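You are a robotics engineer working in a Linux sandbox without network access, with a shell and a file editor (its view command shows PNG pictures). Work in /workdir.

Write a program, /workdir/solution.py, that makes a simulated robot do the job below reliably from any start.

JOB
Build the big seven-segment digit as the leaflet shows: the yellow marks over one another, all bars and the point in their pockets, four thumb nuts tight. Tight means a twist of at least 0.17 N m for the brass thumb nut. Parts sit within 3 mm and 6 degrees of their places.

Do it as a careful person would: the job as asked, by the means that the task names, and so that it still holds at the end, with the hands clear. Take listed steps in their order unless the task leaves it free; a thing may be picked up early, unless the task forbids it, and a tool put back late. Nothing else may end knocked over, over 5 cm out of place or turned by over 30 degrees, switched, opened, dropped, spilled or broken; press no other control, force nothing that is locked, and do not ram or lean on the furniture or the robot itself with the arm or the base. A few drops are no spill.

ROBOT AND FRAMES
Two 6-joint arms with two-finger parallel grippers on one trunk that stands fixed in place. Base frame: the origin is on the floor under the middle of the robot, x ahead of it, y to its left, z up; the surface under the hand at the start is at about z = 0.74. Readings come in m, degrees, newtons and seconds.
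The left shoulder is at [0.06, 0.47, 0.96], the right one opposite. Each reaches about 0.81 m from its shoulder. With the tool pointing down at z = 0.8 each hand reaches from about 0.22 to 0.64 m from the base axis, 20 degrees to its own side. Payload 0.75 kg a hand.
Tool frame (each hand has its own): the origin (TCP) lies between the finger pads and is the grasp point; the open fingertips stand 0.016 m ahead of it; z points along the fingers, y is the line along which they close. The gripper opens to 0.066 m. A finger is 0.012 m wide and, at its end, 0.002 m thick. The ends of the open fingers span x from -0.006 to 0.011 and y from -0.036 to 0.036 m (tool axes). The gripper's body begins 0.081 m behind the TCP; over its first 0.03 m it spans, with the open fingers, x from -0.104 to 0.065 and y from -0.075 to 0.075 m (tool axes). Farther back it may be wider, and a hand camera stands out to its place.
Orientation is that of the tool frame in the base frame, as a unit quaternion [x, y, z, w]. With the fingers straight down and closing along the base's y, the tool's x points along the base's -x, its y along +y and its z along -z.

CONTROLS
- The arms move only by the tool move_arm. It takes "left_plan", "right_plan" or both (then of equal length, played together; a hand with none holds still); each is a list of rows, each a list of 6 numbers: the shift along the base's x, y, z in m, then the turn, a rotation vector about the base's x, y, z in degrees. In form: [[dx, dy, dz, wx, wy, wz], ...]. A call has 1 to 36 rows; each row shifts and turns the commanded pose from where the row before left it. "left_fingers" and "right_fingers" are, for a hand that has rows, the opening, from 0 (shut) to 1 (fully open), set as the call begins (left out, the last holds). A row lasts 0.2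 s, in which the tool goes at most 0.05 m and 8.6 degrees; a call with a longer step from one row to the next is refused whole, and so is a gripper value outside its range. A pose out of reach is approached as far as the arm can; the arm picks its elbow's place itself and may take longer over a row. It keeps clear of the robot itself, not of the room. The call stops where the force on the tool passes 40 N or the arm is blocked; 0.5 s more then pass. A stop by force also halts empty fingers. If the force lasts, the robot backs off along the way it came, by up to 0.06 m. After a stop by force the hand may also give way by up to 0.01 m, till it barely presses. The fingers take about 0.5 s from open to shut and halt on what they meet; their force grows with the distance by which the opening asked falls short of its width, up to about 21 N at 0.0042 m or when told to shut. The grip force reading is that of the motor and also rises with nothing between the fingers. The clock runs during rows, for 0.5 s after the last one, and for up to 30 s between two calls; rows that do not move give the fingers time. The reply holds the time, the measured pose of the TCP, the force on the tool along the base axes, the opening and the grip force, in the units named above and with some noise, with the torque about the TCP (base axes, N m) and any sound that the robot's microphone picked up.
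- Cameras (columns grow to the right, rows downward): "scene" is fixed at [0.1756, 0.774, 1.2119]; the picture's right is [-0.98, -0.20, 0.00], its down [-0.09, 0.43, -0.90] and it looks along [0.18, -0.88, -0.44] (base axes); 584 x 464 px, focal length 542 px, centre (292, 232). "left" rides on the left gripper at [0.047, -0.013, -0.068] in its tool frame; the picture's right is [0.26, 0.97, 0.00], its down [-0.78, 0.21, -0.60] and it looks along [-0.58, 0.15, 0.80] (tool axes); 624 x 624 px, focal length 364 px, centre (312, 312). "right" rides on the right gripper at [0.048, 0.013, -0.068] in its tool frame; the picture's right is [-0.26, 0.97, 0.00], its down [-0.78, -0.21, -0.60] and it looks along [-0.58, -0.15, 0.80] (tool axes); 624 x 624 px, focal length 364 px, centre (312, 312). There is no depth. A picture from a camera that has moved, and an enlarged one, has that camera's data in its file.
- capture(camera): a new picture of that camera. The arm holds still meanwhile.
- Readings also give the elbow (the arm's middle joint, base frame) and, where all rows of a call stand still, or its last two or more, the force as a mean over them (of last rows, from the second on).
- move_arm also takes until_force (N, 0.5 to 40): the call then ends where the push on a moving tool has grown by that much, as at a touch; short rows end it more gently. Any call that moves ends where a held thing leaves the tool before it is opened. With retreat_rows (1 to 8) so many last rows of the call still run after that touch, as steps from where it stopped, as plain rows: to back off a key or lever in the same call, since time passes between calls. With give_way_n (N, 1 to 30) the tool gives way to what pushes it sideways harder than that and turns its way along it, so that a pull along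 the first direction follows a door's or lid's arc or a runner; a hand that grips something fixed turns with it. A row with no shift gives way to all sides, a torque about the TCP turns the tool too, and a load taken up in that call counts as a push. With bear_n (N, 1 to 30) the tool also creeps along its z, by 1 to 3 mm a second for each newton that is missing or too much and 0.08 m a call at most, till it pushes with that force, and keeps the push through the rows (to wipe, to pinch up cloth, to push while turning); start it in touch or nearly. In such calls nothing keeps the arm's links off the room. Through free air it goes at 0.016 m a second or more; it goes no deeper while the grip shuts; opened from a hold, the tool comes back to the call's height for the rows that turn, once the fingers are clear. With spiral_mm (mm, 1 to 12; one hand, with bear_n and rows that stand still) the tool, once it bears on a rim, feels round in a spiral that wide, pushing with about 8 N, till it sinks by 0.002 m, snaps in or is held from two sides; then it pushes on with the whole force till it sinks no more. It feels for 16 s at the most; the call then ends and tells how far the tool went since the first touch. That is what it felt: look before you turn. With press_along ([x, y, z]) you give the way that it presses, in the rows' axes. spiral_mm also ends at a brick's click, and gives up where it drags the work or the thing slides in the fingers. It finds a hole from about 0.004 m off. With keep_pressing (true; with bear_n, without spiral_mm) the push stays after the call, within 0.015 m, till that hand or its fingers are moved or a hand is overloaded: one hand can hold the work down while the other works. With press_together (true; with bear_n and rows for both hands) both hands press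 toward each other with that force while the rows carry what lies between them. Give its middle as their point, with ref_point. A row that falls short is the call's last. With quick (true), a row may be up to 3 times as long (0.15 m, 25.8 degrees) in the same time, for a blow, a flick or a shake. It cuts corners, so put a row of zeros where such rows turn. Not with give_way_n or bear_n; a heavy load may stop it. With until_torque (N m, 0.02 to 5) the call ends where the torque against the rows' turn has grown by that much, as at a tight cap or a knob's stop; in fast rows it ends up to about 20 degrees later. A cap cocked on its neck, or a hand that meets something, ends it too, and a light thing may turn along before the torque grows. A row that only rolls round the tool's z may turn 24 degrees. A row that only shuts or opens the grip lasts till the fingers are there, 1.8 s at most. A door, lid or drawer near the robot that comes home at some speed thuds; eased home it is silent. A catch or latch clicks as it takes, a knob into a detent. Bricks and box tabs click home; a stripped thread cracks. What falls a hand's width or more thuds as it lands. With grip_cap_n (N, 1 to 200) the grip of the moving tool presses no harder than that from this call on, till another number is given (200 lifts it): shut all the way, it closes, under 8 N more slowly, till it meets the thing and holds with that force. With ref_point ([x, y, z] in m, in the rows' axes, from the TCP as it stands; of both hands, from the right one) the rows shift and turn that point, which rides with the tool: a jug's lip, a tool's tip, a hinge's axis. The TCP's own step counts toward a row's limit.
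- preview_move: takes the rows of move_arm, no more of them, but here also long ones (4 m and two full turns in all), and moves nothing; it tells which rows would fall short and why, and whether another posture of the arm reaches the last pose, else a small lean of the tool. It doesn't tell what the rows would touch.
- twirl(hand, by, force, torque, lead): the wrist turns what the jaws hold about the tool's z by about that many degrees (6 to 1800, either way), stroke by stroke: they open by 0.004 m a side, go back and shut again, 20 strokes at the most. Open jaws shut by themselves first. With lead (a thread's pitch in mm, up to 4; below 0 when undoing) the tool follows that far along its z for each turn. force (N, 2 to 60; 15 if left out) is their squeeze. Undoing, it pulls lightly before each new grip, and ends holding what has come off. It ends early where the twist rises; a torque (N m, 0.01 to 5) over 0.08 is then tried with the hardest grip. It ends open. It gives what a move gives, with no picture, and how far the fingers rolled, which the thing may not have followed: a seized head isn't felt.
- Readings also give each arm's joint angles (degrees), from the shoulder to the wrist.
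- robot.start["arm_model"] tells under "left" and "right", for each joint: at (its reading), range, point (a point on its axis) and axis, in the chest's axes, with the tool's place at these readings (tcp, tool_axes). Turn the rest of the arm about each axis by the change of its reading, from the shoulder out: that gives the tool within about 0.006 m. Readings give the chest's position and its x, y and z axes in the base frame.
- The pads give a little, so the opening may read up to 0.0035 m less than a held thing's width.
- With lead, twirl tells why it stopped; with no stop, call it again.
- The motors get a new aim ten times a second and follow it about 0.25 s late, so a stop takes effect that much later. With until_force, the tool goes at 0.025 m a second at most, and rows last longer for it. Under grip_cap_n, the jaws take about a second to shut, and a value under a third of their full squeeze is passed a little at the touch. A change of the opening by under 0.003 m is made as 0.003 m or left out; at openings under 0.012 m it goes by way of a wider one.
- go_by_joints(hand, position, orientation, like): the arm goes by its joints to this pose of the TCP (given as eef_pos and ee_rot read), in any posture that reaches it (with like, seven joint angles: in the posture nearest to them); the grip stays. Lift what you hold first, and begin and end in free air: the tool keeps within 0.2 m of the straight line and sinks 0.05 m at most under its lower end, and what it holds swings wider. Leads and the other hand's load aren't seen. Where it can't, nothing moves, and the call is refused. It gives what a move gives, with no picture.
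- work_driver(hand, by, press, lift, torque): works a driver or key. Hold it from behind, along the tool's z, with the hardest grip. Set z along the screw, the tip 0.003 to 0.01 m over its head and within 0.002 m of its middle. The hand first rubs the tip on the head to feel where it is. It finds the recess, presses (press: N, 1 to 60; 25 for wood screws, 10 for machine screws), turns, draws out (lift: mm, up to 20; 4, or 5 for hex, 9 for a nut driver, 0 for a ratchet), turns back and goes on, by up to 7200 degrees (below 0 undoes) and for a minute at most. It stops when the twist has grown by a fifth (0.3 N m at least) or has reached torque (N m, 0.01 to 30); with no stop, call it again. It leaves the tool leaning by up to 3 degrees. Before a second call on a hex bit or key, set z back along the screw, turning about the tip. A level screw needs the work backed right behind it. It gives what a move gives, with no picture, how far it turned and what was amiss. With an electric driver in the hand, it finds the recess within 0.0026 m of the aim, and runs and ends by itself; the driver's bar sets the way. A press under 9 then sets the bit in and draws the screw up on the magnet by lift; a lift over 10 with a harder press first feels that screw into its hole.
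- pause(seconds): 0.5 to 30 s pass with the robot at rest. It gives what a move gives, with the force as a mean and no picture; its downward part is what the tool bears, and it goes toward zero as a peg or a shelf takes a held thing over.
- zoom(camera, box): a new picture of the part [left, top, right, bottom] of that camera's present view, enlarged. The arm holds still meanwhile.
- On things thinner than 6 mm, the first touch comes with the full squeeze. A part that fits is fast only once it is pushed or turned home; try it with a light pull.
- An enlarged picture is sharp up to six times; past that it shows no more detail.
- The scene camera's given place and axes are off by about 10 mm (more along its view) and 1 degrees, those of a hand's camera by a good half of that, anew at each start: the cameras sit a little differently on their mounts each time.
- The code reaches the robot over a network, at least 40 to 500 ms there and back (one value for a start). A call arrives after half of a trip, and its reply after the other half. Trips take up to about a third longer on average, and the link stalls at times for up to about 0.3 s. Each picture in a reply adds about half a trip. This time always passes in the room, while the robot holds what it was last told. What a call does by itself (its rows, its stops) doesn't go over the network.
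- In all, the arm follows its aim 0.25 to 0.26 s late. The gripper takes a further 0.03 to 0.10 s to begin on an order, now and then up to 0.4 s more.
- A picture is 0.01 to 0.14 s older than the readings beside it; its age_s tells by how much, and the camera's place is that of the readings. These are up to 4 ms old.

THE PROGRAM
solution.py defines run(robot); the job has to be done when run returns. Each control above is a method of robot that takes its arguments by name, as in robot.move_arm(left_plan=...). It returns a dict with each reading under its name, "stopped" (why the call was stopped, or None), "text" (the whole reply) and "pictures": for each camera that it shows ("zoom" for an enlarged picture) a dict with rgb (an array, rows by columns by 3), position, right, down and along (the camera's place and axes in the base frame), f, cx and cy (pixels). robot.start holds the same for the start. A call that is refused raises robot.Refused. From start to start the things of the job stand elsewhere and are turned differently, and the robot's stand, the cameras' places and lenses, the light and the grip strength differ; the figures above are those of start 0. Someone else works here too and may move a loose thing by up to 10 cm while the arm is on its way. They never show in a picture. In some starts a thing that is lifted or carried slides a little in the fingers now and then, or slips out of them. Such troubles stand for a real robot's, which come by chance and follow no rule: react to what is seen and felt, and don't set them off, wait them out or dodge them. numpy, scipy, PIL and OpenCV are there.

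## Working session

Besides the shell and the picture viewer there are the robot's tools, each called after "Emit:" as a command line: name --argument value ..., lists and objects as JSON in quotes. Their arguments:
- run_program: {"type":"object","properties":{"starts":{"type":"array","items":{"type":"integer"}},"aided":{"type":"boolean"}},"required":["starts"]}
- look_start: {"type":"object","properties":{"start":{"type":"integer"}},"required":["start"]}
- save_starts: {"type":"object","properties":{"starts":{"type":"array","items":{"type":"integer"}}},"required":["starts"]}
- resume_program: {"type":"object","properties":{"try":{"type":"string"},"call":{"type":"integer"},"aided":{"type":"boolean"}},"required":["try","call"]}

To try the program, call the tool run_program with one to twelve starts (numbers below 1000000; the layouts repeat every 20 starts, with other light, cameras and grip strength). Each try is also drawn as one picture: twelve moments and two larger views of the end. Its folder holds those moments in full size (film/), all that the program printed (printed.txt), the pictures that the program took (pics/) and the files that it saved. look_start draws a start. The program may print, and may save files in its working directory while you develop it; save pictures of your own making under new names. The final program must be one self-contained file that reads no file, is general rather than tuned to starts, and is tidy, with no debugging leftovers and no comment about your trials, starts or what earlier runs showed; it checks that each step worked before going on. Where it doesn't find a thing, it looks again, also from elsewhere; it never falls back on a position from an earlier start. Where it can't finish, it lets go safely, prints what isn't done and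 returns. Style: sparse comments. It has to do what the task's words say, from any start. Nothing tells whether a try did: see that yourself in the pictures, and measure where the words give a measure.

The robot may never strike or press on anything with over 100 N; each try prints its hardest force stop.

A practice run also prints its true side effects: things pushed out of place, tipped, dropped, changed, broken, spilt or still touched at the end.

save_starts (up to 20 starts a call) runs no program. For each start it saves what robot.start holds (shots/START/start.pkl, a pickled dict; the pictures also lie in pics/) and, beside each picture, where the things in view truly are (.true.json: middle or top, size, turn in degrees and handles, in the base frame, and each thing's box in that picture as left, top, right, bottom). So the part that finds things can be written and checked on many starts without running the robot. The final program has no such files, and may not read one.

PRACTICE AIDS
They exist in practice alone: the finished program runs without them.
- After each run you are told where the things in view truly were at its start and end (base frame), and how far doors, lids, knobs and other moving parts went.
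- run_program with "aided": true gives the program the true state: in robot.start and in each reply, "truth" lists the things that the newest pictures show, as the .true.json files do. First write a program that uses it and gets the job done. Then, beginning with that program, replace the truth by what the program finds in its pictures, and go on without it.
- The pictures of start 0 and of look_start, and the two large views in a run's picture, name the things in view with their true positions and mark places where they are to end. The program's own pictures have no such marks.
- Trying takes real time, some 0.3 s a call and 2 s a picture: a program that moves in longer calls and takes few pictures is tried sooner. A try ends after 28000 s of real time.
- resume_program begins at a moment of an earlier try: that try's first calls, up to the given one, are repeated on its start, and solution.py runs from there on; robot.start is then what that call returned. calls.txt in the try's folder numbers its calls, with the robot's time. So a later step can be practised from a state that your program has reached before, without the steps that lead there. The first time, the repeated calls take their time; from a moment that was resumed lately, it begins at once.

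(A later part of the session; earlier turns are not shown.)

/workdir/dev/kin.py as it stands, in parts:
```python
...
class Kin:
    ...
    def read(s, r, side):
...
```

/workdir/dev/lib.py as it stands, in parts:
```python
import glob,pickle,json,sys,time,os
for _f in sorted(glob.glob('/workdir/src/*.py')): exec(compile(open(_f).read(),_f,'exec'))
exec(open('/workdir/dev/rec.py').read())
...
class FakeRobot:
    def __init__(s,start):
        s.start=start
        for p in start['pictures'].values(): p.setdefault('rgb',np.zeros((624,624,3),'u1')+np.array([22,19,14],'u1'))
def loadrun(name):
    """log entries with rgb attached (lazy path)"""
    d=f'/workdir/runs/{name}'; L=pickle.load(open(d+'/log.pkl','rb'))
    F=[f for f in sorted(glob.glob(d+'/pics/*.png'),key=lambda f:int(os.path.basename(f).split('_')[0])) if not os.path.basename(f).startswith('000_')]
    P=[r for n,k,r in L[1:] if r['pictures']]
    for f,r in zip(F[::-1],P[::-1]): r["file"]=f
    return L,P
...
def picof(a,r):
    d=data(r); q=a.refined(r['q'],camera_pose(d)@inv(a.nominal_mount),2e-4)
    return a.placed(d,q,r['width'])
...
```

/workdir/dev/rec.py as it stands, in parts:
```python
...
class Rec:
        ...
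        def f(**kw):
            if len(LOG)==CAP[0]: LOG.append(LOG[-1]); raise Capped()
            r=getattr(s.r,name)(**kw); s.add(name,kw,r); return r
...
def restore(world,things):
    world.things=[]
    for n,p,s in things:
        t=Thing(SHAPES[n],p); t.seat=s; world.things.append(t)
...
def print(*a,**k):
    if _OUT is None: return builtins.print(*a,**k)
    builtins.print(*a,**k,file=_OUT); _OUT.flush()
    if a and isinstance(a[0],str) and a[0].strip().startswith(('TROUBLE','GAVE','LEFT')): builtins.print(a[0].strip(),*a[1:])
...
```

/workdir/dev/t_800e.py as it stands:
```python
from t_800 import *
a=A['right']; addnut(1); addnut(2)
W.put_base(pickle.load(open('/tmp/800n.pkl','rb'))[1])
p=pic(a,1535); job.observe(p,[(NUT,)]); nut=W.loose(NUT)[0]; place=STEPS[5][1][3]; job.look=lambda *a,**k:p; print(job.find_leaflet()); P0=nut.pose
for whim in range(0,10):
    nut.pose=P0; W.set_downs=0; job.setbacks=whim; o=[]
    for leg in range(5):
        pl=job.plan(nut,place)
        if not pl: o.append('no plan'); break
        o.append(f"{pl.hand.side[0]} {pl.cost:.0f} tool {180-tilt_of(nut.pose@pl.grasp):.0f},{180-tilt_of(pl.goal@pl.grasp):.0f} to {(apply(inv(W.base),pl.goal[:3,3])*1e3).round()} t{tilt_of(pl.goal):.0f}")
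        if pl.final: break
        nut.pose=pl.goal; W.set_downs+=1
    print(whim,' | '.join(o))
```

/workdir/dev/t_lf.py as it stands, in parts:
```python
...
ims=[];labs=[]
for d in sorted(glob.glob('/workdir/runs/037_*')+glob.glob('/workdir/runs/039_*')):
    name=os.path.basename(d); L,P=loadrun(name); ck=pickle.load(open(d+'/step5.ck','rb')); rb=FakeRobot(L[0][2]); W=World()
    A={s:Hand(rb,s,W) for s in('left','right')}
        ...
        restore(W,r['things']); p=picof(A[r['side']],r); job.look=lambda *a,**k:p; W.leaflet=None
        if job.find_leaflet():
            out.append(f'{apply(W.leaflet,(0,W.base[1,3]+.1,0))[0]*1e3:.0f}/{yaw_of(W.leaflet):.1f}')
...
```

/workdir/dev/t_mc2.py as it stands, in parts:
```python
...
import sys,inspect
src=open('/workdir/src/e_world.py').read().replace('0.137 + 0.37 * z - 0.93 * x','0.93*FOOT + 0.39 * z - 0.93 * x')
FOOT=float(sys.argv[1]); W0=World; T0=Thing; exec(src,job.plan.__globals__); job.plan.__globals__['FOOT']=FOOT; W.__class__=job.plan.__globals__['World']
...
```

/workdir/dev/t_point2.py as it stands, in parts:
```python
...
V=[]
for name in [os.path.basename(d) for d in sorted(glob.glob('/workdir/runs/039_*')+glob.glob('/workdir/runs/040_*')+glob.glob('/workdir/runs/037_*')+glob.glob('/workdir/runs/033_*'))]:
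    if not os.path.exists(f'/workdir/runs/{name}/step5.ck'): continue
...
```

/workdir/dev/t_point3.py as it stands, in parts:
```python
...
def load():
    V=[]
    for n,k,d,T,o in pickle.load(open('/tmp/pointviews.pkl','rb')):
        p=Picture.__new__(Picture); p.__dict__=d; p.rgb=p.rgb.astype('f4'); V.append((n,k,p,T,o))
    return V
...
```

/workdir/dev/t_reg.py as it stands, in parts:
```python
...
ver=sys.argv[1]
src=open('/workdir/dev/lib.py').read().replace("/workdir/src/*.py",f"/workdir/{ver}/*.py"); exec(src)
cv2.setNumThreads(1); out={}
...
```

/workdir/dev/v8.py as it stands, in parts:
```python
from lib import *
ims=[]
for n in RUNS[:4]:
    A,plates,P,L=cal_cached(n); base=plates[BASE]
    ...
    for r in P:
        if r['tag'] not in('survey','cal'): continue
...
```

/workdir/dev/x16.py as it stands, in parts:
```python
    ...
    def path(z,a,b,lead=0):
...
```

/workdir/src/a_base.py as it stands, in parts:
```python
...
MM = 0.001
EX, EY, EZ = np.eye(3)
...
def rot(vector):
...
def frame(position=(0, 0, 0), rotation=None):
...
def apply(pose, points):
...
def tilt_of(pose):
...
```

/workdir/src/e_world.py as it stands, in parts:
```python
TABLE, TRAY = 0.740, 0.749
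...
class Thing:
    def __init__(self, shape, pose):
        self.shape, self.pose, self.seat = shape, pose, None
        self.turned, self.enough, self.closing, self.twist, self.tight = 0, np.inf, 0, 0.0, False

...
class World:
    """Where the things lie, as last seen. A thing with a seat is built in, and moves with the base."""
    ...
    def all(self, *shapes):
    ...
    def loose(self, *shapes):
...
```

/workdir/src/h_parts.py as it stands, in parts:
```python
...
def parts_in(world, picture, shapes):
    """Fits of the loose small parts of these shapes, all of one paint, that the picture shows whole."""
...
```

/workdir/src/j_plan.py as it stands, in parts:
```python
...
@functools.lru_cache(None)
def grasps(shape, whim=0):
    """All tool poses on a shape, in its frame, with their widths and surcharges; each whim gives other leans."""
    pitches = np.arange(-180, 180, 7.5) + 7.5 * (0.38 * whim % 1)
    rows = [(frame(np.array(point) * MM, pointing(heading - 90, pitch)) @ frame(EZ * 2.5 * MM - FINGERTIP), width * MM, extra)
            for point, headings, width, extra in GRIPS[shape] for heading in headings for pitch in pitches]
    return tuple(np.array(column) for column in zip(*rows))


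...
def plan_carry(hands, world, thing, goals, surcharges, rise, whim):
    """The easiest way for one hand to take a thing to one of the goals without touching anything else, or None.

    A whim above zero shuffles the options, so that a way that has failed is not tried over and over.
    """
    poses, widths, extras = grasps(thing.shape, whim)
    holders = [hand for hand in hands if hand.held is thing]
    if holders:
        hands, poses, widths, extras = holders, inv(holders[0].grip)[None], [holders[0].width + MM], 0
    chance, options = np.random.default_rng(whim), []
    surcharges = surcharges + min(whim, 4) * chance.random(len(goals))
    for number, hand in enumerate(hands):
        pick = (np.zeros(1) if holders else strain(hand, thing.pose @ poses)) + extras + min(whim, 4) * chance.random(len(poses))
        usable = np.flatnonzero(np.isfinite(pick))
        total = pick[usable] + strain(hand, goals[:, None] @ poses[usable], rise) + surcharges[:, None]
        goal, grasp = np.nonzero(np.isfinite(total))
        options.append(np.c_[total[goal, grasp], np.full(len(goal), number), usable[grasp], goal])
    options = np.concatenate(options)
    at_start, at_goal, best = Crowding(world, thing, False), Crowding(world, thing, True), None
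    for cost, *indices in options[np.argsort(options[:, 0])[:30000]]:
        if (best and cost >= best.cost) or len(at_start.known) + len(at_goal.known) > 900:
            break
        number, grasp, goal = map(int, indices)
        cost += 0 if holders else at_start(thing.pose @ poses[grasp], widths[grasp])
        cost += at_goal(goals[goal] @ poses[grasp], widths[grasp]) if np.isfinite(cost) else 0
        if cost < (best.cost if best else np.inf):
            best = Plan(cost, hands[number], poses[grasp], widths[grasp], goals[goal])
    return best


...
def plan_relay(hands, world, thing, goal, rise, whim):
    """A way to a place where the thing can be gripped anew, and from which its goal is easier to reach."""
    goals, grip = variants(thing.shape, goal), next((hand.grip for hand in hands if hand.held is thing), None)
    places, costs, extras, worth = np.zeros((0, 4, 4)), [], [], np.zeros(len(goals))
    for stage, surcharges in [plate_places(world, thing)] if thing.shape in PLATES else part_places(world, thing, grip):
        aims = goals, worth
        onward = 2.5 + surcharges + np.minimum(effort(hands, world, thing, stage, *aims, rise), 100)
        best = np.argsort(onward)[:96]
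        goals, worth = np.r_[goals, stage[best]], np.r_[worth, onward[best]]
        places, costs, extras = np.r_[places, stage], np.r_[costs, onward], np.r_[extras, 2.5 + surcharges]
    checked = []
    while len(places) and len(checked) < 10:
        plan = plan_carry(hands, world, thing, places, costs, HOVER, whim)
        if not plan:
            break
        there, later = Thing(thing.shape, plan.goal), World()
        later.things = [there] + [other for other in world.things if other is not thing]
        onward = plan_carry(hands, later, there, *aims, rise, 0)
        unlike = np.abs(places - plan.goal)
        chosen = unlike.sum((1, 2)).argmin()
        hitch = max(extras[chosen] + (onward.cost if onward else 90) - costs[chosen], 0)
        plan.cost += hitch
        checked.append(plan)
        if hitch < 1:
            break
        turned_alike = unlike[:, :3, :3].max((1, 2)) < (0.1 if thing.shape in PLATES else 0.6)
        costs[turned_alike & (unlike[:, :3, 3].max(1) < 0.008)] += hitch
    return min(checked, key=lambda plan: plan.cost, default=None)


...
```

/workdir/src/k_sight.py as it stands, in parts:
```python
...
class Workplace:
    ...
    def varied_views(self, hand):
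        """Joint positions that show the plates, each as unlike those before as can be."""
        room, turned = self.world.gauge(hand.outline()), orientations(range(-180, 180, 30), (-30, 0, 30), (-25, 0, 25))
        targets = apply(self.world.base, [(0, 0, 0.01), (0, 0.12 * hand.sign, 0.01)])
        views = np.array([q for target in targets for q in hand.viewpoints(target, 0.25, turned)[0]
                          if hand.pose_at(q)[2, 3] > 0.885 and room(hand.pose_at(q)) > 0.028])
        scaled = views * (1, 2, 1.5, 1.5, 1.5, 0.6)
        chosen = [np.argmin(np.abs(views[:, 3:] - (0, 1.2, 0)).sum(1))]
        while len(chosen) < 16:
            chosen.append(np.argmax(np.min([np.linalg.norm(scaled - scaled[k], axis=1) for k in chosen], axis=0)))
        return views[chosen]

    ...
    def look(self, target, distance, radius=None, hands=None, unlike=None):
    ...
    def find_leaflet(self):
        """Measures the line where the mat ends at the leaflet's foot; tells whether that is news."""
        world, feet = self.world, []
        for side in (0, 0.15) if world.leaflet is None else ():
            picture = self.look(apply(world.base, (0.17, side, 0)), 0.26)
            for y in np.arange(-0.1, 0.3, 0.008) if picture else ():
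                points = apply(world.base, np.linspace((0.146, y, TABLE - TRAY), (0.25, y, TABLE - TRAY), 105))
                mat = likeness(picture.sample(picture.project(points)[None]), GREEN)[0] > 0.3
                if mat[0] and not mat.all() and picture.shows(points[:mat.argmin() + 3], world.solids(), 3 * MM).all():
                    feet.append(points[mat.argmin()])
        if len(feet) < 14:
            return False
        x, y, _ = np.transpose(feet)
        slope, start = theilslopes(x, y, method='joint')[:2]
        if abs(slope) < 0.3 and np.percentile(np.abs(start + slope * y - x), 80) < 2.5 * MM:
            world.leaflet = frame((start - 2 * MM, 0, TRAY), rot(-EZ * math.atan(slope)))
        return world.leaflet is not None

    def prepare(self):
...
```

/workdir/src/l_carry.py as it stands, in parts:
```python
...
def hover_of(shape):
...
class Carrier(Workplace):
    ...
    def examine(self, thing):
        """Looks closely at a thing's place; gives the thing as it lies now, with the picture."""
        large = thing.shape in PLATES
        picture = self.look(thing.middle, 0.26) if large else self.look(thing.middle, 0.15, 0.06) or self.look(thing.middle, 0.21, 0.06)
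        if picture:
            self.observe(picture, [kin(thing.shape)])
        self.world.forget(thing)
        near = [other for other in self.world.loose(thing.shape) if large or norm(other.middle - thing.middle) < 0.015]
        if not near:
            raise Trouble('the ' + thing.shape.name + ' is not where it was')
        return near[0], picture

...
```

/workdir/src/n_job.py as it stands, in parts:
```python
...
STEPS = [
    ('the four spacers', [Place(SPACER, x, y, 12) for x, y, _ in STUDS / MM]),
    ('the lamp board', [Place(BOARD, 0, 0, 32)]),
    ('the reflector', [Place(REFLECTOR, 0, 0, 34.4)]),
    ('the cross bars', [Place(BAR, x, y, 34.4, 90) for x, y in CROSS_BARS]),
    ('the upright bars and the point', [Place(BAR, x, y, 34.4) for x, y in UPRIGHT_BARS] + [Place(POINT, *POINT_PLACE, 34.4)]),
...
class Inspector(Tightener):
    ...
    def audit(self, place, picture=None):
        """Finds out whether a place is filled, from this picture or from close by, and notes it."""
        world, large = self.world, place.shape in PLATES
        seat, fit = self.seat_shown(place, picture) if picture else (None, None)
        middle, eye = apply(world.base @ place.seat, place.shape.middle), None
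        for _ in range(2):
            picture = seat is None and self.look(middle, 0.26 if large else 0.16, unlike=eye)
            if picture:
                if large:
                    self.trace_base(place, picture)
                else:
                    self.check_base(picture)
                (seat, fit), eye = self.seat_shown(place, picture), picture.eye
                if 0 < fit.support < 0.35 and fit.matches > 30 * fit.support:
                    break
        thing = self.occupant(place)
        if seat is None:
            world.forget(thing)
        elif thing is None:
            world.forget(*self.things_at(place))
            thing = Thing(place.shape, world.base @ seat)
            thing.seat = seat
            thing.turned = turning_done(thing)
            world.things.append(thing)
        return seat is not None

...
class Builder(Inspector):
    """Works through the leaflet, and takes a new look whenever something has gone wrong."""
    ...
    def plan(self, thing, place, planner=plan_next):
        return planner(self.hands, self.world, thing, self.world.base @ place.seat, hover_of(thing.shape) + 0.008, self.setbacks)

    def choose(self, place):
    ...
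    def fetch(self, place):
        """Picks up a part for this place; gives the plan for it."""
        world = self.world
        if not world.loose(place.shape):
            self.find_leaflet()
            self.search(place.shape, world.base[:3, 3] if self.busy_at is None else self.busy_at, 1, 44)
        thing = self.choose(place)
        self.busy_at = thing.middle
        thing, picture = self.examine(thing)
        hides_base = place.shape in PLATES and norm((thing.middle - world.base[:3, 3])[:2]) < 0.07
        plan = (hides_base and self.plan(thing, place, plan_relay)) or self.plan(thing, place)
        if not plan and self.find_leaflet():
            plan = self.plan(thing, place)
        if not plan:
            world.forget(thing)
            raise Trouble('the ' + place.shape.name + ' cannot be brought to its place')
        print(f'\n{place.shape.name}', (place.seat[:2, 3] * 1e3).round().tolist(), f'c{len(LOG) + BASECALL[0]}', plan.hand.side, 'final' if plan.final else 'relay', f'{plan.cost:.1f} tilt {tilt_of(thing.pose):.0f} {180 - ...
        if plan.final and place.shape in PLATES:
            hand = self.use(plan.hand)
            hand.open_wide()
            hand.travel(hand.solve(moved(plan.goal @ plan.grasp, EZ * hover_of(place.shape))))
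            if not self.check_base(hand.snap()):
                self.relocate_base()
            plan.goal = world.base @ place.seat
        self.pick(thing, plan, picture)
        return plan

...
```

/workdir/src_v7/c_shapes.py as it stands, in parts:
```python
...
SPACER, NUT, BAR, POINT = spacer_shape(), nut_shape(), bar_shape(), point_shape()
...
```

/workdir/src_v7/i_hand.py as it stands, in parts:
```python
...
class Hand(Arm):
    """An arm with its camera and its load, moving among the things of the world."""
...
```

```bash
cd /workdir && python3 - <<'E'
def sub(f,a,b):
    s=open(f).read(); assert s.count(a)==1,(f,a,s.count(a)); open(f,'w').write(s.replace(a,b))
sub('src/j_plan.py','''def grasps(shape, whim=0):
    """All tool poses on a shape, in its frame, with their widths and surcharges; each whim gives other leans."""
    pitches = np.arange(-180, 180, 7.5) + 7.5 * (0.38 * whim % 1)
''','''def grasps(shape, cramped=False):
    """All tool poses on a shape, in its frame, with their widths and surcharges; a cramped place needs a finer choice."""
    pitches = np.arange(-180, 180, 1.5 if cramped else 7.5)
''')
sub('src/j_plan.py',"grasps(thing.shape, whim)","grasps(thing.shape, thing.cramped)")
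sub('src/e_world.py',"self.shape, self.pose, self.seat = shape, pose, None","self.shape, self.pose, self.seat, self.cramped = shape, pose, None, False")
sub('src/n_job.py',"""        if not plan and self.find_leaflet():
            plan = self.plan(thing, place)
""","""        if not plan:
            self.find_leaflet()
            thing.cramped = True
            plan = self.plan(thing, place)
""")
sub('src/n_job.py',"""        return planner(self.hands, self.world, thing, self.world.base @ place.seat, hover_of(thing.shape) + 0.008, self.setbacks)
""","""        whim = self.setbacks + max(self.world.set_downs - 2, 0)
        return planner(self.hands, self.world, thing, self.world.base @ place.seat, hover_of(thing.shape) + 0.008, whim)
""")
sub('src/k_sight.py','''        """Measures the line where the mat ends at the leaflet's foot; tells whether that is news."""''','''        """Measures, once, the line where the mat ends at the leaflet's foot."""''')
sub('src/k_sight.py',"""        if len(feet) < 14:
            return False
        x, y, _ = np.transpose(feet)
        slope, start = theilslopes(x, y, method='joint')[:2]
        if abs(slope) < 0.3 and np.percentile(np.abs(start + slope * y - x), 80) < 2.5 * MM:
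            world.leaflet = frame((start - 2 * MM, 0, TRAY), rot(-EZ * math.atan(slope)))
        return world.leaflet is not None
""","""        if len(feet) > 13:
            x, y, _ = np.transpose(feet)
            slope, start = theilslopes(x, y, method='joint')[:2]
            if abs(slope) < 0.3 and np.percentile(np.abs(start + slope * y - x), 80) < 2.5 * MM:
                world.leaflet = frame((start - 2 * MM, 0, TRAY), rot(-EZ * math.atan(slope)))
""")
sub('src/l_carry.py',"""        picture = self.look(thing.middle, 0.26) if large else self.look(thing.middle, 0.15, 0.06) or self.look(thing.middle, 0.21, 0.06)
""","""        if large:
            picture = self.look(thing.middle, 0.26)
        else:
            picture = self.look(thing.middle, 0.15, 0.06) or self.look(thing.middle, 0.21, 0.06)
""")
E
cd dev && sed -i 's/        pl=job.plan(nut,place)/        nut.cramped=leg==0; t=time.time(); pl=job.plan(nut,place); o.append(f"{time.time()-t:.0f}s")/' t_800e.py && python3 t_800e.py && sed -i 's/if job.find_leaflet():/job.find_leaflet()\n        if W.leaflet is not None:/' t_lf.py && python3 t_lf.py | awk '{lo=1e9;hi=0;a=99;b=-99;for(i=2;i<=NF;i++){split($i,v,"/"); if(v[1]+0<lo)lo=v[1]; if(v[1]+0>hi)hi=v[1]; if(v[2]+0<a)a=v[2]; if(v[2]+0>b)b=v[2]} printf "%s n%d %s..%s %s..%s; ",substr($1,10),NF-1,lo,hi,a,b}'
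```

```text
None
0 7s | r 32 tool 15,40 to [ 108. -172.   15.] t180 | 2s | r 13 tool 45,45 to [ 112. -218.   12.] t90 | 0s | r 4 tool 45,45 to [-92. -48.  60.] t0
1 7s | r 33 tool 15,40 to [   0. -212.   15.] t180 | 1s | r 12 tool 38,52 to [ -44. -246.   12.] t90 | 1s | r 4 tool 45,45 to [-92. -48.  60.] t0
2 8s | r 33 tool 15,40 to [ 108. -172.   15.] t180 | 2s | r 13 tool 38,52 to [   7. -215.   12.] t90 | 0s | r 5 tool 52,37 to [-92. -48.  60.] t0
3 7s | r 35 tool 15,40 to [   0. -212.   15.] t180 | 1s | r 12 tool 38,52 to [   7. -215.   12.] t90 | 0s | r 5 tool 45,45 to [-92. -48.  60.] t0
4 6s | r 36 tool 15,40 to [ 108. -172.   15.] t180 | 4s | r 14 tool 0,0 to [ -40. -132.   15.] t180 | 7s | r 17 tool 0,0 to [ -40. -132.   15.] t180 | 2s | r 20 tool 0,0 to [   0. -172.   15.] t180 | 1s | r 22 tool 38,52 to [  47. -255.   12.] t90
5 7s | r 34 tool 15,40 to [   0. -212.   15.] t180 | 1s | r 14 tool 0,0 to [   0. -212.   15.] t180 | 1s | r 17 tool 0,0 to [   0. -212.   15.] t180 | 1s | r 19 tool 38,52 to [  47. -295.   12.] t90 | 0s | r 6 tool 37,52 to [-92. -48.  60.] t0
6 7s | r 35 tool 15,40 to [ -40. -212.   15.] t180 | 1s | r 13 tool 38,52 to [  47. -295.   12.] t90 | 0s | r 4 tool 38,52 to [-92. -48.  60.] t0
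7 7s | r 36 tool 15,40 to [  40. -252.   15.] t180 | 1s | r 13 tool 38,52 to [ 112. -298.   12.] t90 | 0s | r 6 tool 38,52 to [-92. -48.  60.] t0
8 7s | r 34 tool 15,40 to [ -40. -252.   15.] t180 | 5s | r 14 tool 0,0 to [ -40. -252.   15.] t180 | 5s | r 17 tool 0,0 to [ -40. -252.   15.] t180 | 5s | r 21 tool 8,8 to [  40. -292.   15.] t180 | 1s | r 21 tool 38,52 to [  40. -285.   12.] t90
9 7s | r 35 tool 15,40 to [  40. -292.   15.] t180 | 5s | r 15 tool 8,8 to [  40. -292.   15.] t180 | 5s | r 18 tool 8,8 to [  40. -292.   15.] t180 | 1s | r 18 tool 38,52 to [  40. -285.   12.] t90 | 0s | r 5 tool 52,38 to [-92. -48.  60.] t0
503 n10 707..711 10.6..11.0; 504 n6 705..707 -8.8..-7.9; 506 n10 693..696 -8.4..-7.2; 507 n15 615..620 -2.2..-0.4; 509 n9 664..667 -13.5..-13.0; 511 n6 622..624 8.4..9.2; 512 n17 667..671 5.6..5.9; 513 n10 584..587 7.8..8.7; 514 n9 694..701 -8.3..-7.2; 516 n37 604..610 4.1..5.7; 517 n12 687..692 -12.8..-11.7; 518 n8 651..653 -9.9..-9.2; 612 n7 671..674 6.1..7.3; 613 n7 584..588 7.4..8.9; 614 n12 695..700 -7.9..-6.4; 615 n10 673..676 5.2..6.6; 616 n10 603..605 3.6..4.3; 617 n13 686..688 -12.5..-12.1; 618 n8 648..652 -10.1..-9.6; 619 n4 663..665 2.0..2.4; 623 n6 709..711 10.7..11.2; 624 n8 705..707 -8.4..-7.9; 626 n11 694..697 -8.3..-7.7; 630 n6 725..729 -3.6..-3.3; 
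```

```bash
cd /workdir && python3 - <<'E'
def sub(f,a,b):
    s=open(f).read(); assert s.count(a)==1,(f,a,s.count(a)); open(f,'w').write(s.replace(a,b))
sub('src/j_plan.py',"np.r_[worth, onward[best]]","np.r_[worth, onward[best] + min(whim, 4)]")
E
cd dev && python3 t_800e.py | sed 's/ to \[[^]]*\]//g' && cat > t_v8.py <<'E'
# old vs new: nut recognition on logged pictures, and plans
import glob,pickle,sys,os,subprocess
ver=sys.argv[1]
src=open('/workdir/dev/lib.py').read().replace("/workdir/src/*.py",f"/workdir/{ver}/*.py"); exec(src)
out={}
for d in sorted(glob.glob('/workdir/runs/037_*')+glob.glob('/workdir/runs/033_*')):
    if not os.path.exists(d+'/step5.ck'): continue
    name=os.path.basename(d); L,P=loadrun(name); ck=pickle.load(open(d+'/step5.ck','rb')); rb=FakeRobot(L[0][2]); W=World()
    A={s:Hand(rb,s,W) for s in('left','right')}
    for h,c in zip(A.values(),ck['hands']): h.offset,h.mount,h.shift,h.gains=c['offset'],c['mount'],c['shift'],c.get('gains',np.ones(3))
    job=Builder.__new__(Builder); job.world=W; job.hands=list(A.values()); job.setbacks=0; k=0
    for i,r in enumerate(P):
        if 'things' not in r or r.get('held') or len(r['things'])<3: continue
        restore(W,r['things']); pp=list(r['pictures'].values())[0]
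        first=r['side']=='left' and k<3 and 'zoom' not in r['pictures']; k+=first
        near=[t for t in W.loose(NUT) if tilt_of(t.pose)>15]
        if not first and not('zoom' in r['pictures'] and near and np.hypot(*(near[0].middle-pp['position'])[:2])<.1): continue
        p=picof(A[r['side']],r)
        out[name,i]=[(np.round(apply(f.pose,NUT.middle)*1e3,1),round(tilt_of(f.pose)),round(float(f.support),2)) for f in parts_in(W,p,(NUT,))]
    restore(W,ck['things'])
    for j,pl in enumerate(STEPS[5][1][:2]):
        for n,t in enumerate(W.loose(NUT)[:3]):
            q=job.plan(t,pl); out[name,'plan',j,n]=q and (q.hand.side,q.final,round(q.cost,1))
pickle.dump(out,open(f'/tmp/{ver}.pkl','wb'))
E
(OMP_NUM_THREADS=1 python3 t_v8.py src_v7 & OMP_NUM_THREADS=1 python3 t_v8.py src; wait) && python3 - <<'E'
import pickle,numpy as np
a,b=[pickle.load(open(f'/tmp/{v}.pkl','rb')) for v in('src_v7','src')]
n=d=p=pd=0
for k in a:
    if k[1]=='plan':
        p+=1
        if a[k]!=b[k]: pd+=1; print(k,a[k],b[k])
    else:
        n+=len(a[k]); same=len(a[k])==len(b[k]) and all(np.abs(x[0]-y[0]).max()<1.5 and abs(x[1]-y[1])<6 for x,y in zip(a[k],b[k]))
        if not same: d+=1; print(k,[(x[0].tolist(),*x[1:]) for x in a[k]],'\n     ->',[(x[0].tolist(),*x[1:]) for x in b[k]])
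print('nut fits',n,'pictures differing',d,'plans',p,'differing',pd)
E
```

```text
None
0 8s | r 32 tool 15,40 t180 | 2s | r 13 tool 45,45 t90 | 0s | r 4 tool 45,45 t0
1 8s | r 34 tool 15,40 t180 | 1s | r 12 tool 38,52 t90 | 1s | r 4 tool 45,45 t0
2 8s | r 35 tool 15,40 t180 | 2s | r 13 tool 38,52 t90 | 0s | r 5 tool 52,37 t0
3 8s | r 38 tool 15,40 t180 | 1s | r 12 tool 38,52 t90 | 0s | r 5 tool 45,45 t0
4 6s | r 40 tool 15,40 t180 | 2s | r 14 tool 45,45 t90 | 0s | r 4 tool 38,52 t0
5 8s | r 38 tool 15,40 t180 | 1s | r 14 tool 38,52 t90 | 0s | r 6 tool 38,52 t0
6 8s | r 39 tool 15,40 t180 | 1s | r 13 tool 38,52 t90 | 0s | r 4 tool 38,52 t0
7 7s | r 40 tool 15,40 t180 | 1s | r 13 tool 38,52 t90 | 0s | r 6 tool 38,52 t0
8 7s | r 38 tool 15,40 t180 | 1s | r 14 tool 45,45 t90 | 0s | r 5 tool 38,52 t0
9 8s | r 39 tool 15,40 t180 | 1s | r 14 tool 45,45 t90 | 0s | r 6 tool 38,52 t0
('033_start310', 156) [([549.5, 310.5, 750.2], 13, 0.97)] 
     -> [([549.1, 311.8, 748.9], 0, 0.85)]
('033_start317', 9) [([465.7, 327.0, 758.0], 18, 0.83), ([569.4, 331.9, 756.4], 0, 0.75), ([450.8, 257.7, 757.1], 0, 0.66)] 
     -> [([467.6, 326.5, 757.1], 0, 0.77), ([569.4, 331.9, 756.4], 0, 0.75), ([450.8, 257.7, 757.1], 0, 0.66)]
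('037_start511', 8) [([394.0, 289.2, 756.7], 0, 1.0), ([335.5, 312.2, 757.0], 0, 0.93), ([335.7, 406.7, 752.7], 61, 0.64)] 
     -> [([394.0, 289.2, 756.7], 0, 1.0), ([334.6, 312.8, 757.9], 11, 1.0), ([335.7, 406.7, 752.7], 61, 0.64)]
('037_start516', 193) [] 
     -> [([519.1, 371.4, 753.1], 90, 0.75)]
nut fits 247 pictures differing 4 plans 138 differing 0
```

```bash
cd /workdir; ls; ls src; cmp solution.py solution_v7.py && echo same_as_v7; cat dev/final.sh; cat dev/mk.sh; wc -l src/*.py
```

```text
dev
pics
runs
shots
solution.py
solution_v5.py
solution_v6.py
solution_v7.py
src
src_v1
src_v2
src_v3
src_v4
src_v5
src_v6
src_v6a
src_v7
start0
view
a_base.py
b_arm.py
c_shapes.py
d_outline.py
e_world.py
f_vision.py
g_plates.py
h_parts.py
i_hand.py
j_plan.py
k_sight.py
l_carry.py
m_nuts.py
n_job.py
z_run.py
same_as_v7
#!/bin/bash
cd /workdir
cat src/*.py | grep -v '#dbg$' > solution.py
python3 dev/lint.py solution.py
#!/bin/bash
cat $(ls src/*.py | grep -v z_run) dev/rec.py "$@" > solution.py
cat >> solution.py <<'F'
def run(robot):
    robot=Rec(robot)
    try: main(robot)
    finally: robot.save()
F
python3 -c "compile(open('solution.py').read(),'s','exec')"
    98 src/a_base.py
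   190 src/b_arm.py
   169 src/c_shapes.py
    41 src/d_outline.py
    94 src/e_world.py
   169 src/f_vision.py
    80 src/g_plates.py
   168 src/h_parts.py
   178 src/i_hand.py
   245 src/j_plan.py
   198 src/k_sight.py
   187 src/l_carry.py
   123 src/m_nuts.py
   242 src/n_job.py
    12 src/z_run.py
  2194 total
```

```bash
cd /workdir; diff -r src_v7 src | head -300
```

```text
diff -r src_v7/a_base.py src/a_base.py
11a12
> from scipy.stats import theilslopes
diff -r src_v7/e_world.py src/e_world.py
10a11
> NEAREST_LEAFLET = frame(EX * 0.1473)
15c16
<         self.shape, self.pose, self.seat = shape, pose, None
---
>         self.shape, self.pose, self.seat, self.cramped = shape, pose, None, False
31c32
<         self.things, self.failures, self.blocked, self.set_downs = [], [], [], 0
---
>         self.things, self.failures, self.blocked, self.set_downs, self.leaflet = [], [], [], 0, None
74a76,81
>     def from_leaflet(self, points):
>         """How far points are from the leaflet, which is taken to be as near as it can be till it has been measured."""
>         x = apply(inv(self.base @ NEAREST_LEAFLET if self.leaflet is None else self.leaflet), points).T[0]
>         _, y, z = apply(inv(self.base), points).T
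>         return np.max([0.37 * z - 0.93 * x, np.abs(y - 0.09) - 0.26, z - 0.28], axis=0)
> 
81,83c88,89
<             x, y, z = apply(to_base, corners).T
<             leaflet = np.max([0.137 + 0.37 * z - 0.93 * x, np.abs(y - 0.09) - 0.26, z - 0.28], axis=0)
<             neighbours = np.maximum(0.49 - y, z - 0.07)
---
>             _, y, z = apply(to_base, corners).T
>             leaflet, neighbours = self.from_leaflet(corners), np.maximum(0.49 - y, z - 0.07)
diff -r src_v7/h_parts.py src/h_parts.py
11c11
<             rotation for tilt in (27, 42, 56, 88) for rotation in around(tilt, EY, 360, 24)]
---
>             rotation for tilt in (27, 42, 56, 88, 124, 150) for rotation in around(tilt, EY, 360, 24)]
120c120
<         for _, guess, shape in upright + [entry for entry in guesses[:8] if entry[1][2, 2] < 0.99]:
---
>         for _, guess, shape in upright + [entry for entry in guesses[:12 if NUT in shapes else 8] if entry[1][2, 2] < 0.99]:
152c152
<         if sprawls or not (-0.24 < x < (0.16 if -0.15 < y < 0.33 else 0.24) and -0.47 < y < 0.5):
---
>         if sprawls or world.from_leaflet(spot) < -0.008 or not (abs(x) < 0.24 and -0.47 < y < 0.5):
diff -r src_v7/j_plan.py src/j_plan.py
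19,20c19,21
< def grasps(shape):
<     """All tool poses on a shape, in its frame, with their widths and surcharges."""
---
> def grasps(shape, cramped=False):
>     """All tool poses on a shape, in its frame, with their widths and surcharges; a cramped place needs a finer choice."""
>     pitches = np.arange(-180, 180, 1.5 if cramped else 7.5)
22c23
<             for point, headings, width, extra in GRIPS[shape] for heading in headings for pitch in np.arange(-180, 180, 7.5)]
---
>             for point, headings, width, extra in GRIPS[shape] for heading in headings for pitch in pitches]
68c69
<     poses, widths, extras = grasps(thing.shape)
---
>     poses, widths, extras = grasps(thing.shape, thing.cramped)
169c170
<         goals, worth = np.r_[goals, stage[best]], np.r_[worth, onward[best]]
---
>         goals, worth = np.r_[goals, stage[best]], np.r_[worth, onward[best] + min(whim, 4)]
diff -r src_v7/k_sight.py src/k_sight.py
172a173,188
>     def find_leaflet(self):
>         """Measures, once, the line where the mat ends at the leaflet's foot."""
>         world, feet = self.world, []
>         for side in (0, 0.15) if world.leaflet is None else ():
>             picture = self.look(apply(world.base, (0.17, side, 0)), 0.26)
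>             for y in np.arange(-0.1, 0.3, 0.008) if picture else ():
>                 points = apply(world.base, np.linspace((0.146, y, TABLE - TRAY), (0.25, y, TABLE - TRAY), 105))
>                 mat = likeness(picture.sample(picture.project(points)[None]), GREEN)[0] > 0.3
>                 if mat[0] and not mat.all() and picture.shows(points[:mat.argmin() + 3], world.solids(), 3 * MM).all():
>                     feet.append(points[mat.argmin()])
>         if len(feet) > 13:
>             x, y, _ = np.transpose(feet)
>             slope, start = theilslopes(x, y, method='joint')[:2]
>             if abs(slope) < 0.3 and np.percentile(np.abs(start + slope * y - x), 80) < 2.5 * MM:
>                 world.leaflet = frame((start - 2 * MM, 0, TRAY), rot(-EZ * math.atan(slope)))
> 
diff -r src_v7/l_carry.py src/l_carry.py
19c19,22
<         picture = self.look(thing.middle, 0.26) if large else self.look(thing.middle, 0.15, 0.06)
---
>         if large:
>             picture = self.look(thing.middle, 0.26)
>         else:
>             picture = self.look(thing.middle, 0.15, 0.06) or self.look(thing.middle, 0.21, 0.06)
150c153
<             picture = self.check_grip(hand)
---
>             picture, before = self.check_grip(hand), world.base
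152a156,159
>             if attempt == 0:
>                 undo = before @ inv(world.base)
>             elif attempt == 1 and thing.shape not in PLATES:
>                 world.put_base(undo @ world.base)  # A view past the load can mislead, so its correction is left out for once.
diff -r src_v7/n_job.py src/n_job.py
106c106,107
<         return planner(self.hands, self.world, thing, self.world.base @ place.seat, hover_of(thing.shape) + 0.008, self.setbacks)
---
>         whim = self.setbacks + max(self.world.set_downs - 2, 0)
>         return planner(self.hands, self.world, thing, self.world.base @ place.seat, hover_of(thing.shape) + 0.008, whim)
126a128
>             self.find_leaflet()
132a135,138
>         if not plan:
>             self.find_leaflet()
>             thing.cramped = True
>             plan = self.plan(thing, place)
```

```bash
cd /workdir; cat src/*.py | grep -v '#dbg$' > /tmp/v8.py; python3 dev/lint.py /tmp/v8.py; wc /tmp/v8.py; cat dev/smoke.py; cat dev/x44.py; cat dev/mk755.py; cat dev/t_800.py
```

```text
undefined []
unused []
unused attrs []
lines 2159 long []
prints 3 dbg []
blank runs [] []
  2159  12884 106458 /tmp/v8.py
exec(open("lib.py").read())
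import random
name=sys.argv[1]; random.seed(int(sys.argv[2])); RATE=float(sys.argv[3])
L,P=loadrun(name)
class Sim:
    class Refused(Exception): pass
    def __init__(s,start):
        s.start=start; s.width={'left':.066,'right':.066}; s.n=0; s.rows=0; s.twist=0
        for p in start['pictures'].values(): p.setdefault('rgb',np.zeros((624,624,3),'u1'))
    def reply(s):
        r=dict(stopped=None,pictures={}); s.n+=1
        for h in job.hands:
            sd=h.side; q=s.q[sd]; T=h.forward(q)
            r.update({sd+'_joint angles':np.insert(np.degrees(q),2,0).round(1),sd+'_eef_pos':T[:3,3],sd+'_ee_rot':Rotation.from_matrix(T[:3,:3]).as_quat(),sd+'_gripper_width':s.width[sd],sd+'_grasp_force':15,sd+'_force':[0,0,0],sd+'_torque':[0,0,s.twist]})
        return r
    def go_by_joints(s,**k): return s.reply()
    def move_arm(s,**k):
        sd='left' if 'left_plan' in k else 'right'; h=job.hands[sd=='right']
        plan=np.array(k[sd+'_plan']); s.rows+=len(plan)
        assert np.linalg.norm(plan[:,:3],axis=1).max()<=.05 and np.linalg.norm(plan[:,3:],axis=1).max()<=8.6,plan
        c=h.solve(moved(h.aim,h.shift))+h.offset
        assert np.isfinite(c).all()
        q=s.q[sd]; want=c+h.sag(c); d=want-q
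        s.q[sd]=q+np.sign(d)*np.maximum(np.abs(d)-PLAY,0)
        if sd+'_fingers' in k:
            w=k[sd+'_fingers']*.066
            if w==0:
                tip=apply(h.pose,FINGERTIP); t=min(job.world.things,key=lambda t:norm(t.middle-tip)+(.03 if t.shape in PLATES else 0)+(t.shape is BASE))
                w=s.expect
            s.width[sd]=w
        r=s.reply()
        if h.held and random.random()<RATE: r['stopped']='the held thing left the tool'; s.width[sd]=0; r[sd+'_gripper_width']=0
        elif random.random()<RATE/3: r['stopped']='force'
        return r
    def pic(s,camera):
        h=job.hands[camera=='right']; C=h.forward(s.q[camera])@h.nominal_mount
        return dict(rgb=np.zeros((8,8,3),'u1').repeat(78,0).repeat(78,1),f=364,cx=312,cy=312,position=C[:3,3],right=C[:3,0],down=C[:3,1],along=C[:3,2])
    def capture(s,camera): s.n+=1; return dict(pictures={camera:s.pic(camera)})
    def zoom(s,camera,box): s.n+=1; return dict(pictures={'zoom':s.pic(camera)})
sim=Sim(L[0][2]); job=resumed(Builder,sim,f'/workdir/runs/{name}/step0.ck'); sim.q={h.side:h.q for h in job.hands}
TRUE=[(t.shape,t.pose.copy()) for t in job.world.things]
class Fit:
    def __init__(s,shape,pictures,guess,*a,**k):
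        s.shape,s.pose,s.support,s.matches=shape,guess.copy(),(.9 if random.random()>RATE*3 else .3),100
def observe(self,picture,groups=GROUPS):
    for shapes in groups:
        for t in self.world.loose(*shapes):
            if in_view(picture,t,.5) and not any(h.held is t for h in self.hands): self.world.forget(t); self.world.things.append(Thing(t.shape,t.pose))
        for sh in shapes:
            if len(self.world.loose(sh))<self.missing(sh):
                c=[p for s_,p in TRUE if s_ is sh and all(norm(p[:3,3]-t.pose[:3,3])>.01 for t in self.world.loose(sh))]
                if c: self.world.things.append(Thing(sh,random.choice(c)))
Workplace.observe=observe
Workplace.plate_in=lambda self,p,shape: self.world.all(shape)[0].pose if self.world.all(shape) else None
_pick=Carrier.pick
def pick(self,thing,plan,e): sim.expect=plan.width-MM; return _pick(self,thing,plan,e)
Carrier.pick=pick
_stroke=Tightener.stroke
def stroke(self,st,nut,a,b): sim.expect=.023; sim.twist=.3 if nut.turned>2100 else 0; return _stroke(self,st,nut,a,b)
Tightener.stroke=stroke
_seat=Inspector.seat_shown
def seat_shown(self,place,p):
    seat,fit=_seat(self,place,p)
    return (seat if self.occupant(place) else None),fit
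Inspector.seat_shown=seat_shown
Builder.prepare=lambda self: None
checkpoint=truthshot=lambda *a: None
import io; buf=io.StringIO()
def print(*a,**k):
    builtins.print(*a,**k,file=buf)
    if a and isinstance(a[0],str) and a[0].strip().startswith(('TROUBLE','GAVE','LEFT','strokes','firm')): builtins.print(a[0].strip(),*a[1:],sim.n,sim.rows)
try: job.build()
except Trouble as e: print('GAVE',e)
job.finish()
print('LEFT',[n for n,ps in STEPS if not all(job.done(p) for p in ps)])
open('/tmp/smoke.txt','w').write(buf.getvalue())
def main(robot):
    old=robot.start
    robot.start=pickle.load(open('/workdir/shots/755/start.pkl','rb'))
    job=resumed2(Builder,robot,'/workdir/dev/s755.ck')
    for h in job.hands:
        h.take(old); h.command=h.q-h.sag(h.q); h.aim=h.forward(h.command); h.held=None; h.shut=False
        h.synchronise()
    place=STEPS[4][1][-1]
    job.busy_at=apply(job.world.base,place.seat[:3,3])
    CAP[0]=500
    try:
        job.setbacks=1
        with contextlib.suppress(*MISHAPS): job.recover(place)
        job.fill(STEPS[4][1])
        job.review([p for _,ps in STEPS[3:5] for p in ps])
    except (Trouble,Capped) as e: print('GAVE UP',repr(e))
    job.finish()
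    print('\nLEFT',[n for n,ps in STEPS if not all(job.done(p) for p in ps)],len(LOG),'calls')
def resumed2(cls,robot,file):
    st=pickle.load(open(file,'rb')); job=cls(robot); restore(job.world,st['things'])
    for h,d in zip(job.hands,st['hands']):
        h.offset,h.mount,h.shift,h.calibrated=d['offset'],d['mount'],d['shift'],True
    job.hands[0].parked=True
    return job
from t_755 import *
W.put_base(pickle.load(open('/tmp/755b.pkl','rb'))[0])
for h in job.hands: h.calibrated=True
job.hands[0].parked=True
os.chdir('/workdir/dev'); checkpoint(job,'s755')
from lib import *
D='/workdir/runs/047_start800/pics/'
def dat(n):
    f=glob.glob(D+f'{n:03d}_*.json')[0]; d=json.load(open(f)); d['rgb']=np.array(Image.open(f[:-4]+'png').convert('RGB')); return d
st=pickle.load(open('/workdir/shots/800/start.pkl','rb')); W=World(); A={s:Hand(FakeRobot(st),s,W) for s in('left','right')}
def pic(a,n,w=.066):
    d=dat(n); q=a.solve(moved(camera_pose(d)@inv(a.nominal_mount),a.shift))+a.offset; a.q=q; a.width=w; return a.placed(d,q,w)
if not os.path.exists('/tmp/800.pkl'):
    plates={}
    for side,N in(('left',(9,12,14,17,20,23,26,30)),('right',(44,46,50,54,57,59,63,65))):
        a=A[side]; S=[]
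        for n in N:
            p=pic(a,n)
            for sh,f in plates_in(p,PLATES).items(): S.append(Sighting(p,f)); plates.setdefault(sh,f.pose)
        calibrate(a,S,plates,side=='right',False)
        for reaches in(COARSE[1:],FINE):
            V=[pic(a,n) for n in N]
            S=[Sighting(p,f) for p in V for sh,g in plates.items() for f in [Fit(sh,[p],g,(5,5,5,1.5,1.5,1.5),reaches)] if f.support>.6 and f.matches>70]
            m=calibrate(a,S,plates,side=='right',True)
        face=apply(plates[BASE],raised(circle(0,0,35),12)); a.balance(np.median(np.concatenate([p.colours_at(face) for p in V]),axis=0),BASE_TINT)
        print(side,len(m),np.median(m))
    pickle.dump(({s:(a.offset,a.mount,a.shift,a.gains) for s,a in A.items()},plates[BASE]),open('/tmp/800.pkl','wb'))
c,base=pickle.load(open('/tmp/800.pkl','rb'))
for s in c: A[s].offset,A[s].mount,A[s].shift,A[s].gains=c[s]
for _,ps in [(0,[Place(BASE,0,0,0)])]+STEPS[:5]:
    for pl in ps:
        t=Thing(pl.shape,base@pl.seat); t.seat=pl.seat; W.things.append(t)
job=Builder.__new__(Builder); job.world=W; job.hands=list(A.values()); job.setbacks=0
def addnut(i):
    pl=STEPS[5][1][i]; t=Thing(NUT,None); t.seat=moved(pl.seat,-EZ*6*MM); t.pose=W.base@t.seat; t.tight=True; W.things.append(t)
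addnut(0)
if __name__=='__main__':
    print(E6(gap(W.base,np.eye(4))))
    for n in (775,999): p=pic(A['right'],n,.04 if n==775 else .066); job.check_base(p); print()
    ims=[];labs=[]; seat=STEPS[5][1][1].seat
    for side,N in (('right',(825,868,932)),('left',(1043,1117,1184,1242))):
        a=A[side]
        if side=='left': job.check_base(pic(A['right'],1020)); print()
        for n in N:
            p=pic(a,n,.023); tool=p.tool
            if n==N[0]:
                g=frame(apply(tool,FINGERTIP-EZ*2.5*MM)-EZ*9.5*MM)
                f=max((Fit(NUT,[p],gg,(2,2,2,3,3,8),COARSE[1:]+FINE,W.solids()) for gg in turned(g,(0,10,20))),key=lambda f:f.support)
                a.held=Thing(NUT,f.pose); W.things.append(a.held); a.grip=inv(tool)@f.pose
            a.snap=lambda p=p:p
            print(n,end=''); job.check_grip(a); job.check_base(p); print('\n     at',E6(gap(a.held.pose,W.base@seat)),'tool tilt',round(180-tilt_of(tool)))
            im=overlay(p,[(NUT,a.held.pose),(REFLECTOR,W.topmost.pose,(0,255,255))],1.3)
            for z in (54.4,60,68):
                for u in p.project(apply(W.base,raised(circle(92,-48,3,16),z))): cv2.circle(im,(int(u[0]*16),int(u[1]*16)),8,(0,255,0),-1,cv2.LINE_AA,4)
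            u=p.project(a.held.middle).astype(int); ims.append(cv2.resize(im[max(u[1]-150,0):u[1]+70,u[0]-110:u[0]+110],(440,440),interpolation=cv2.INTER_CUBIC)); labs.append(str(n))
        W.forget(a.held); a.held=None
    tile(ims,'/workdir/view/a.jpg',4,440,labs)
```

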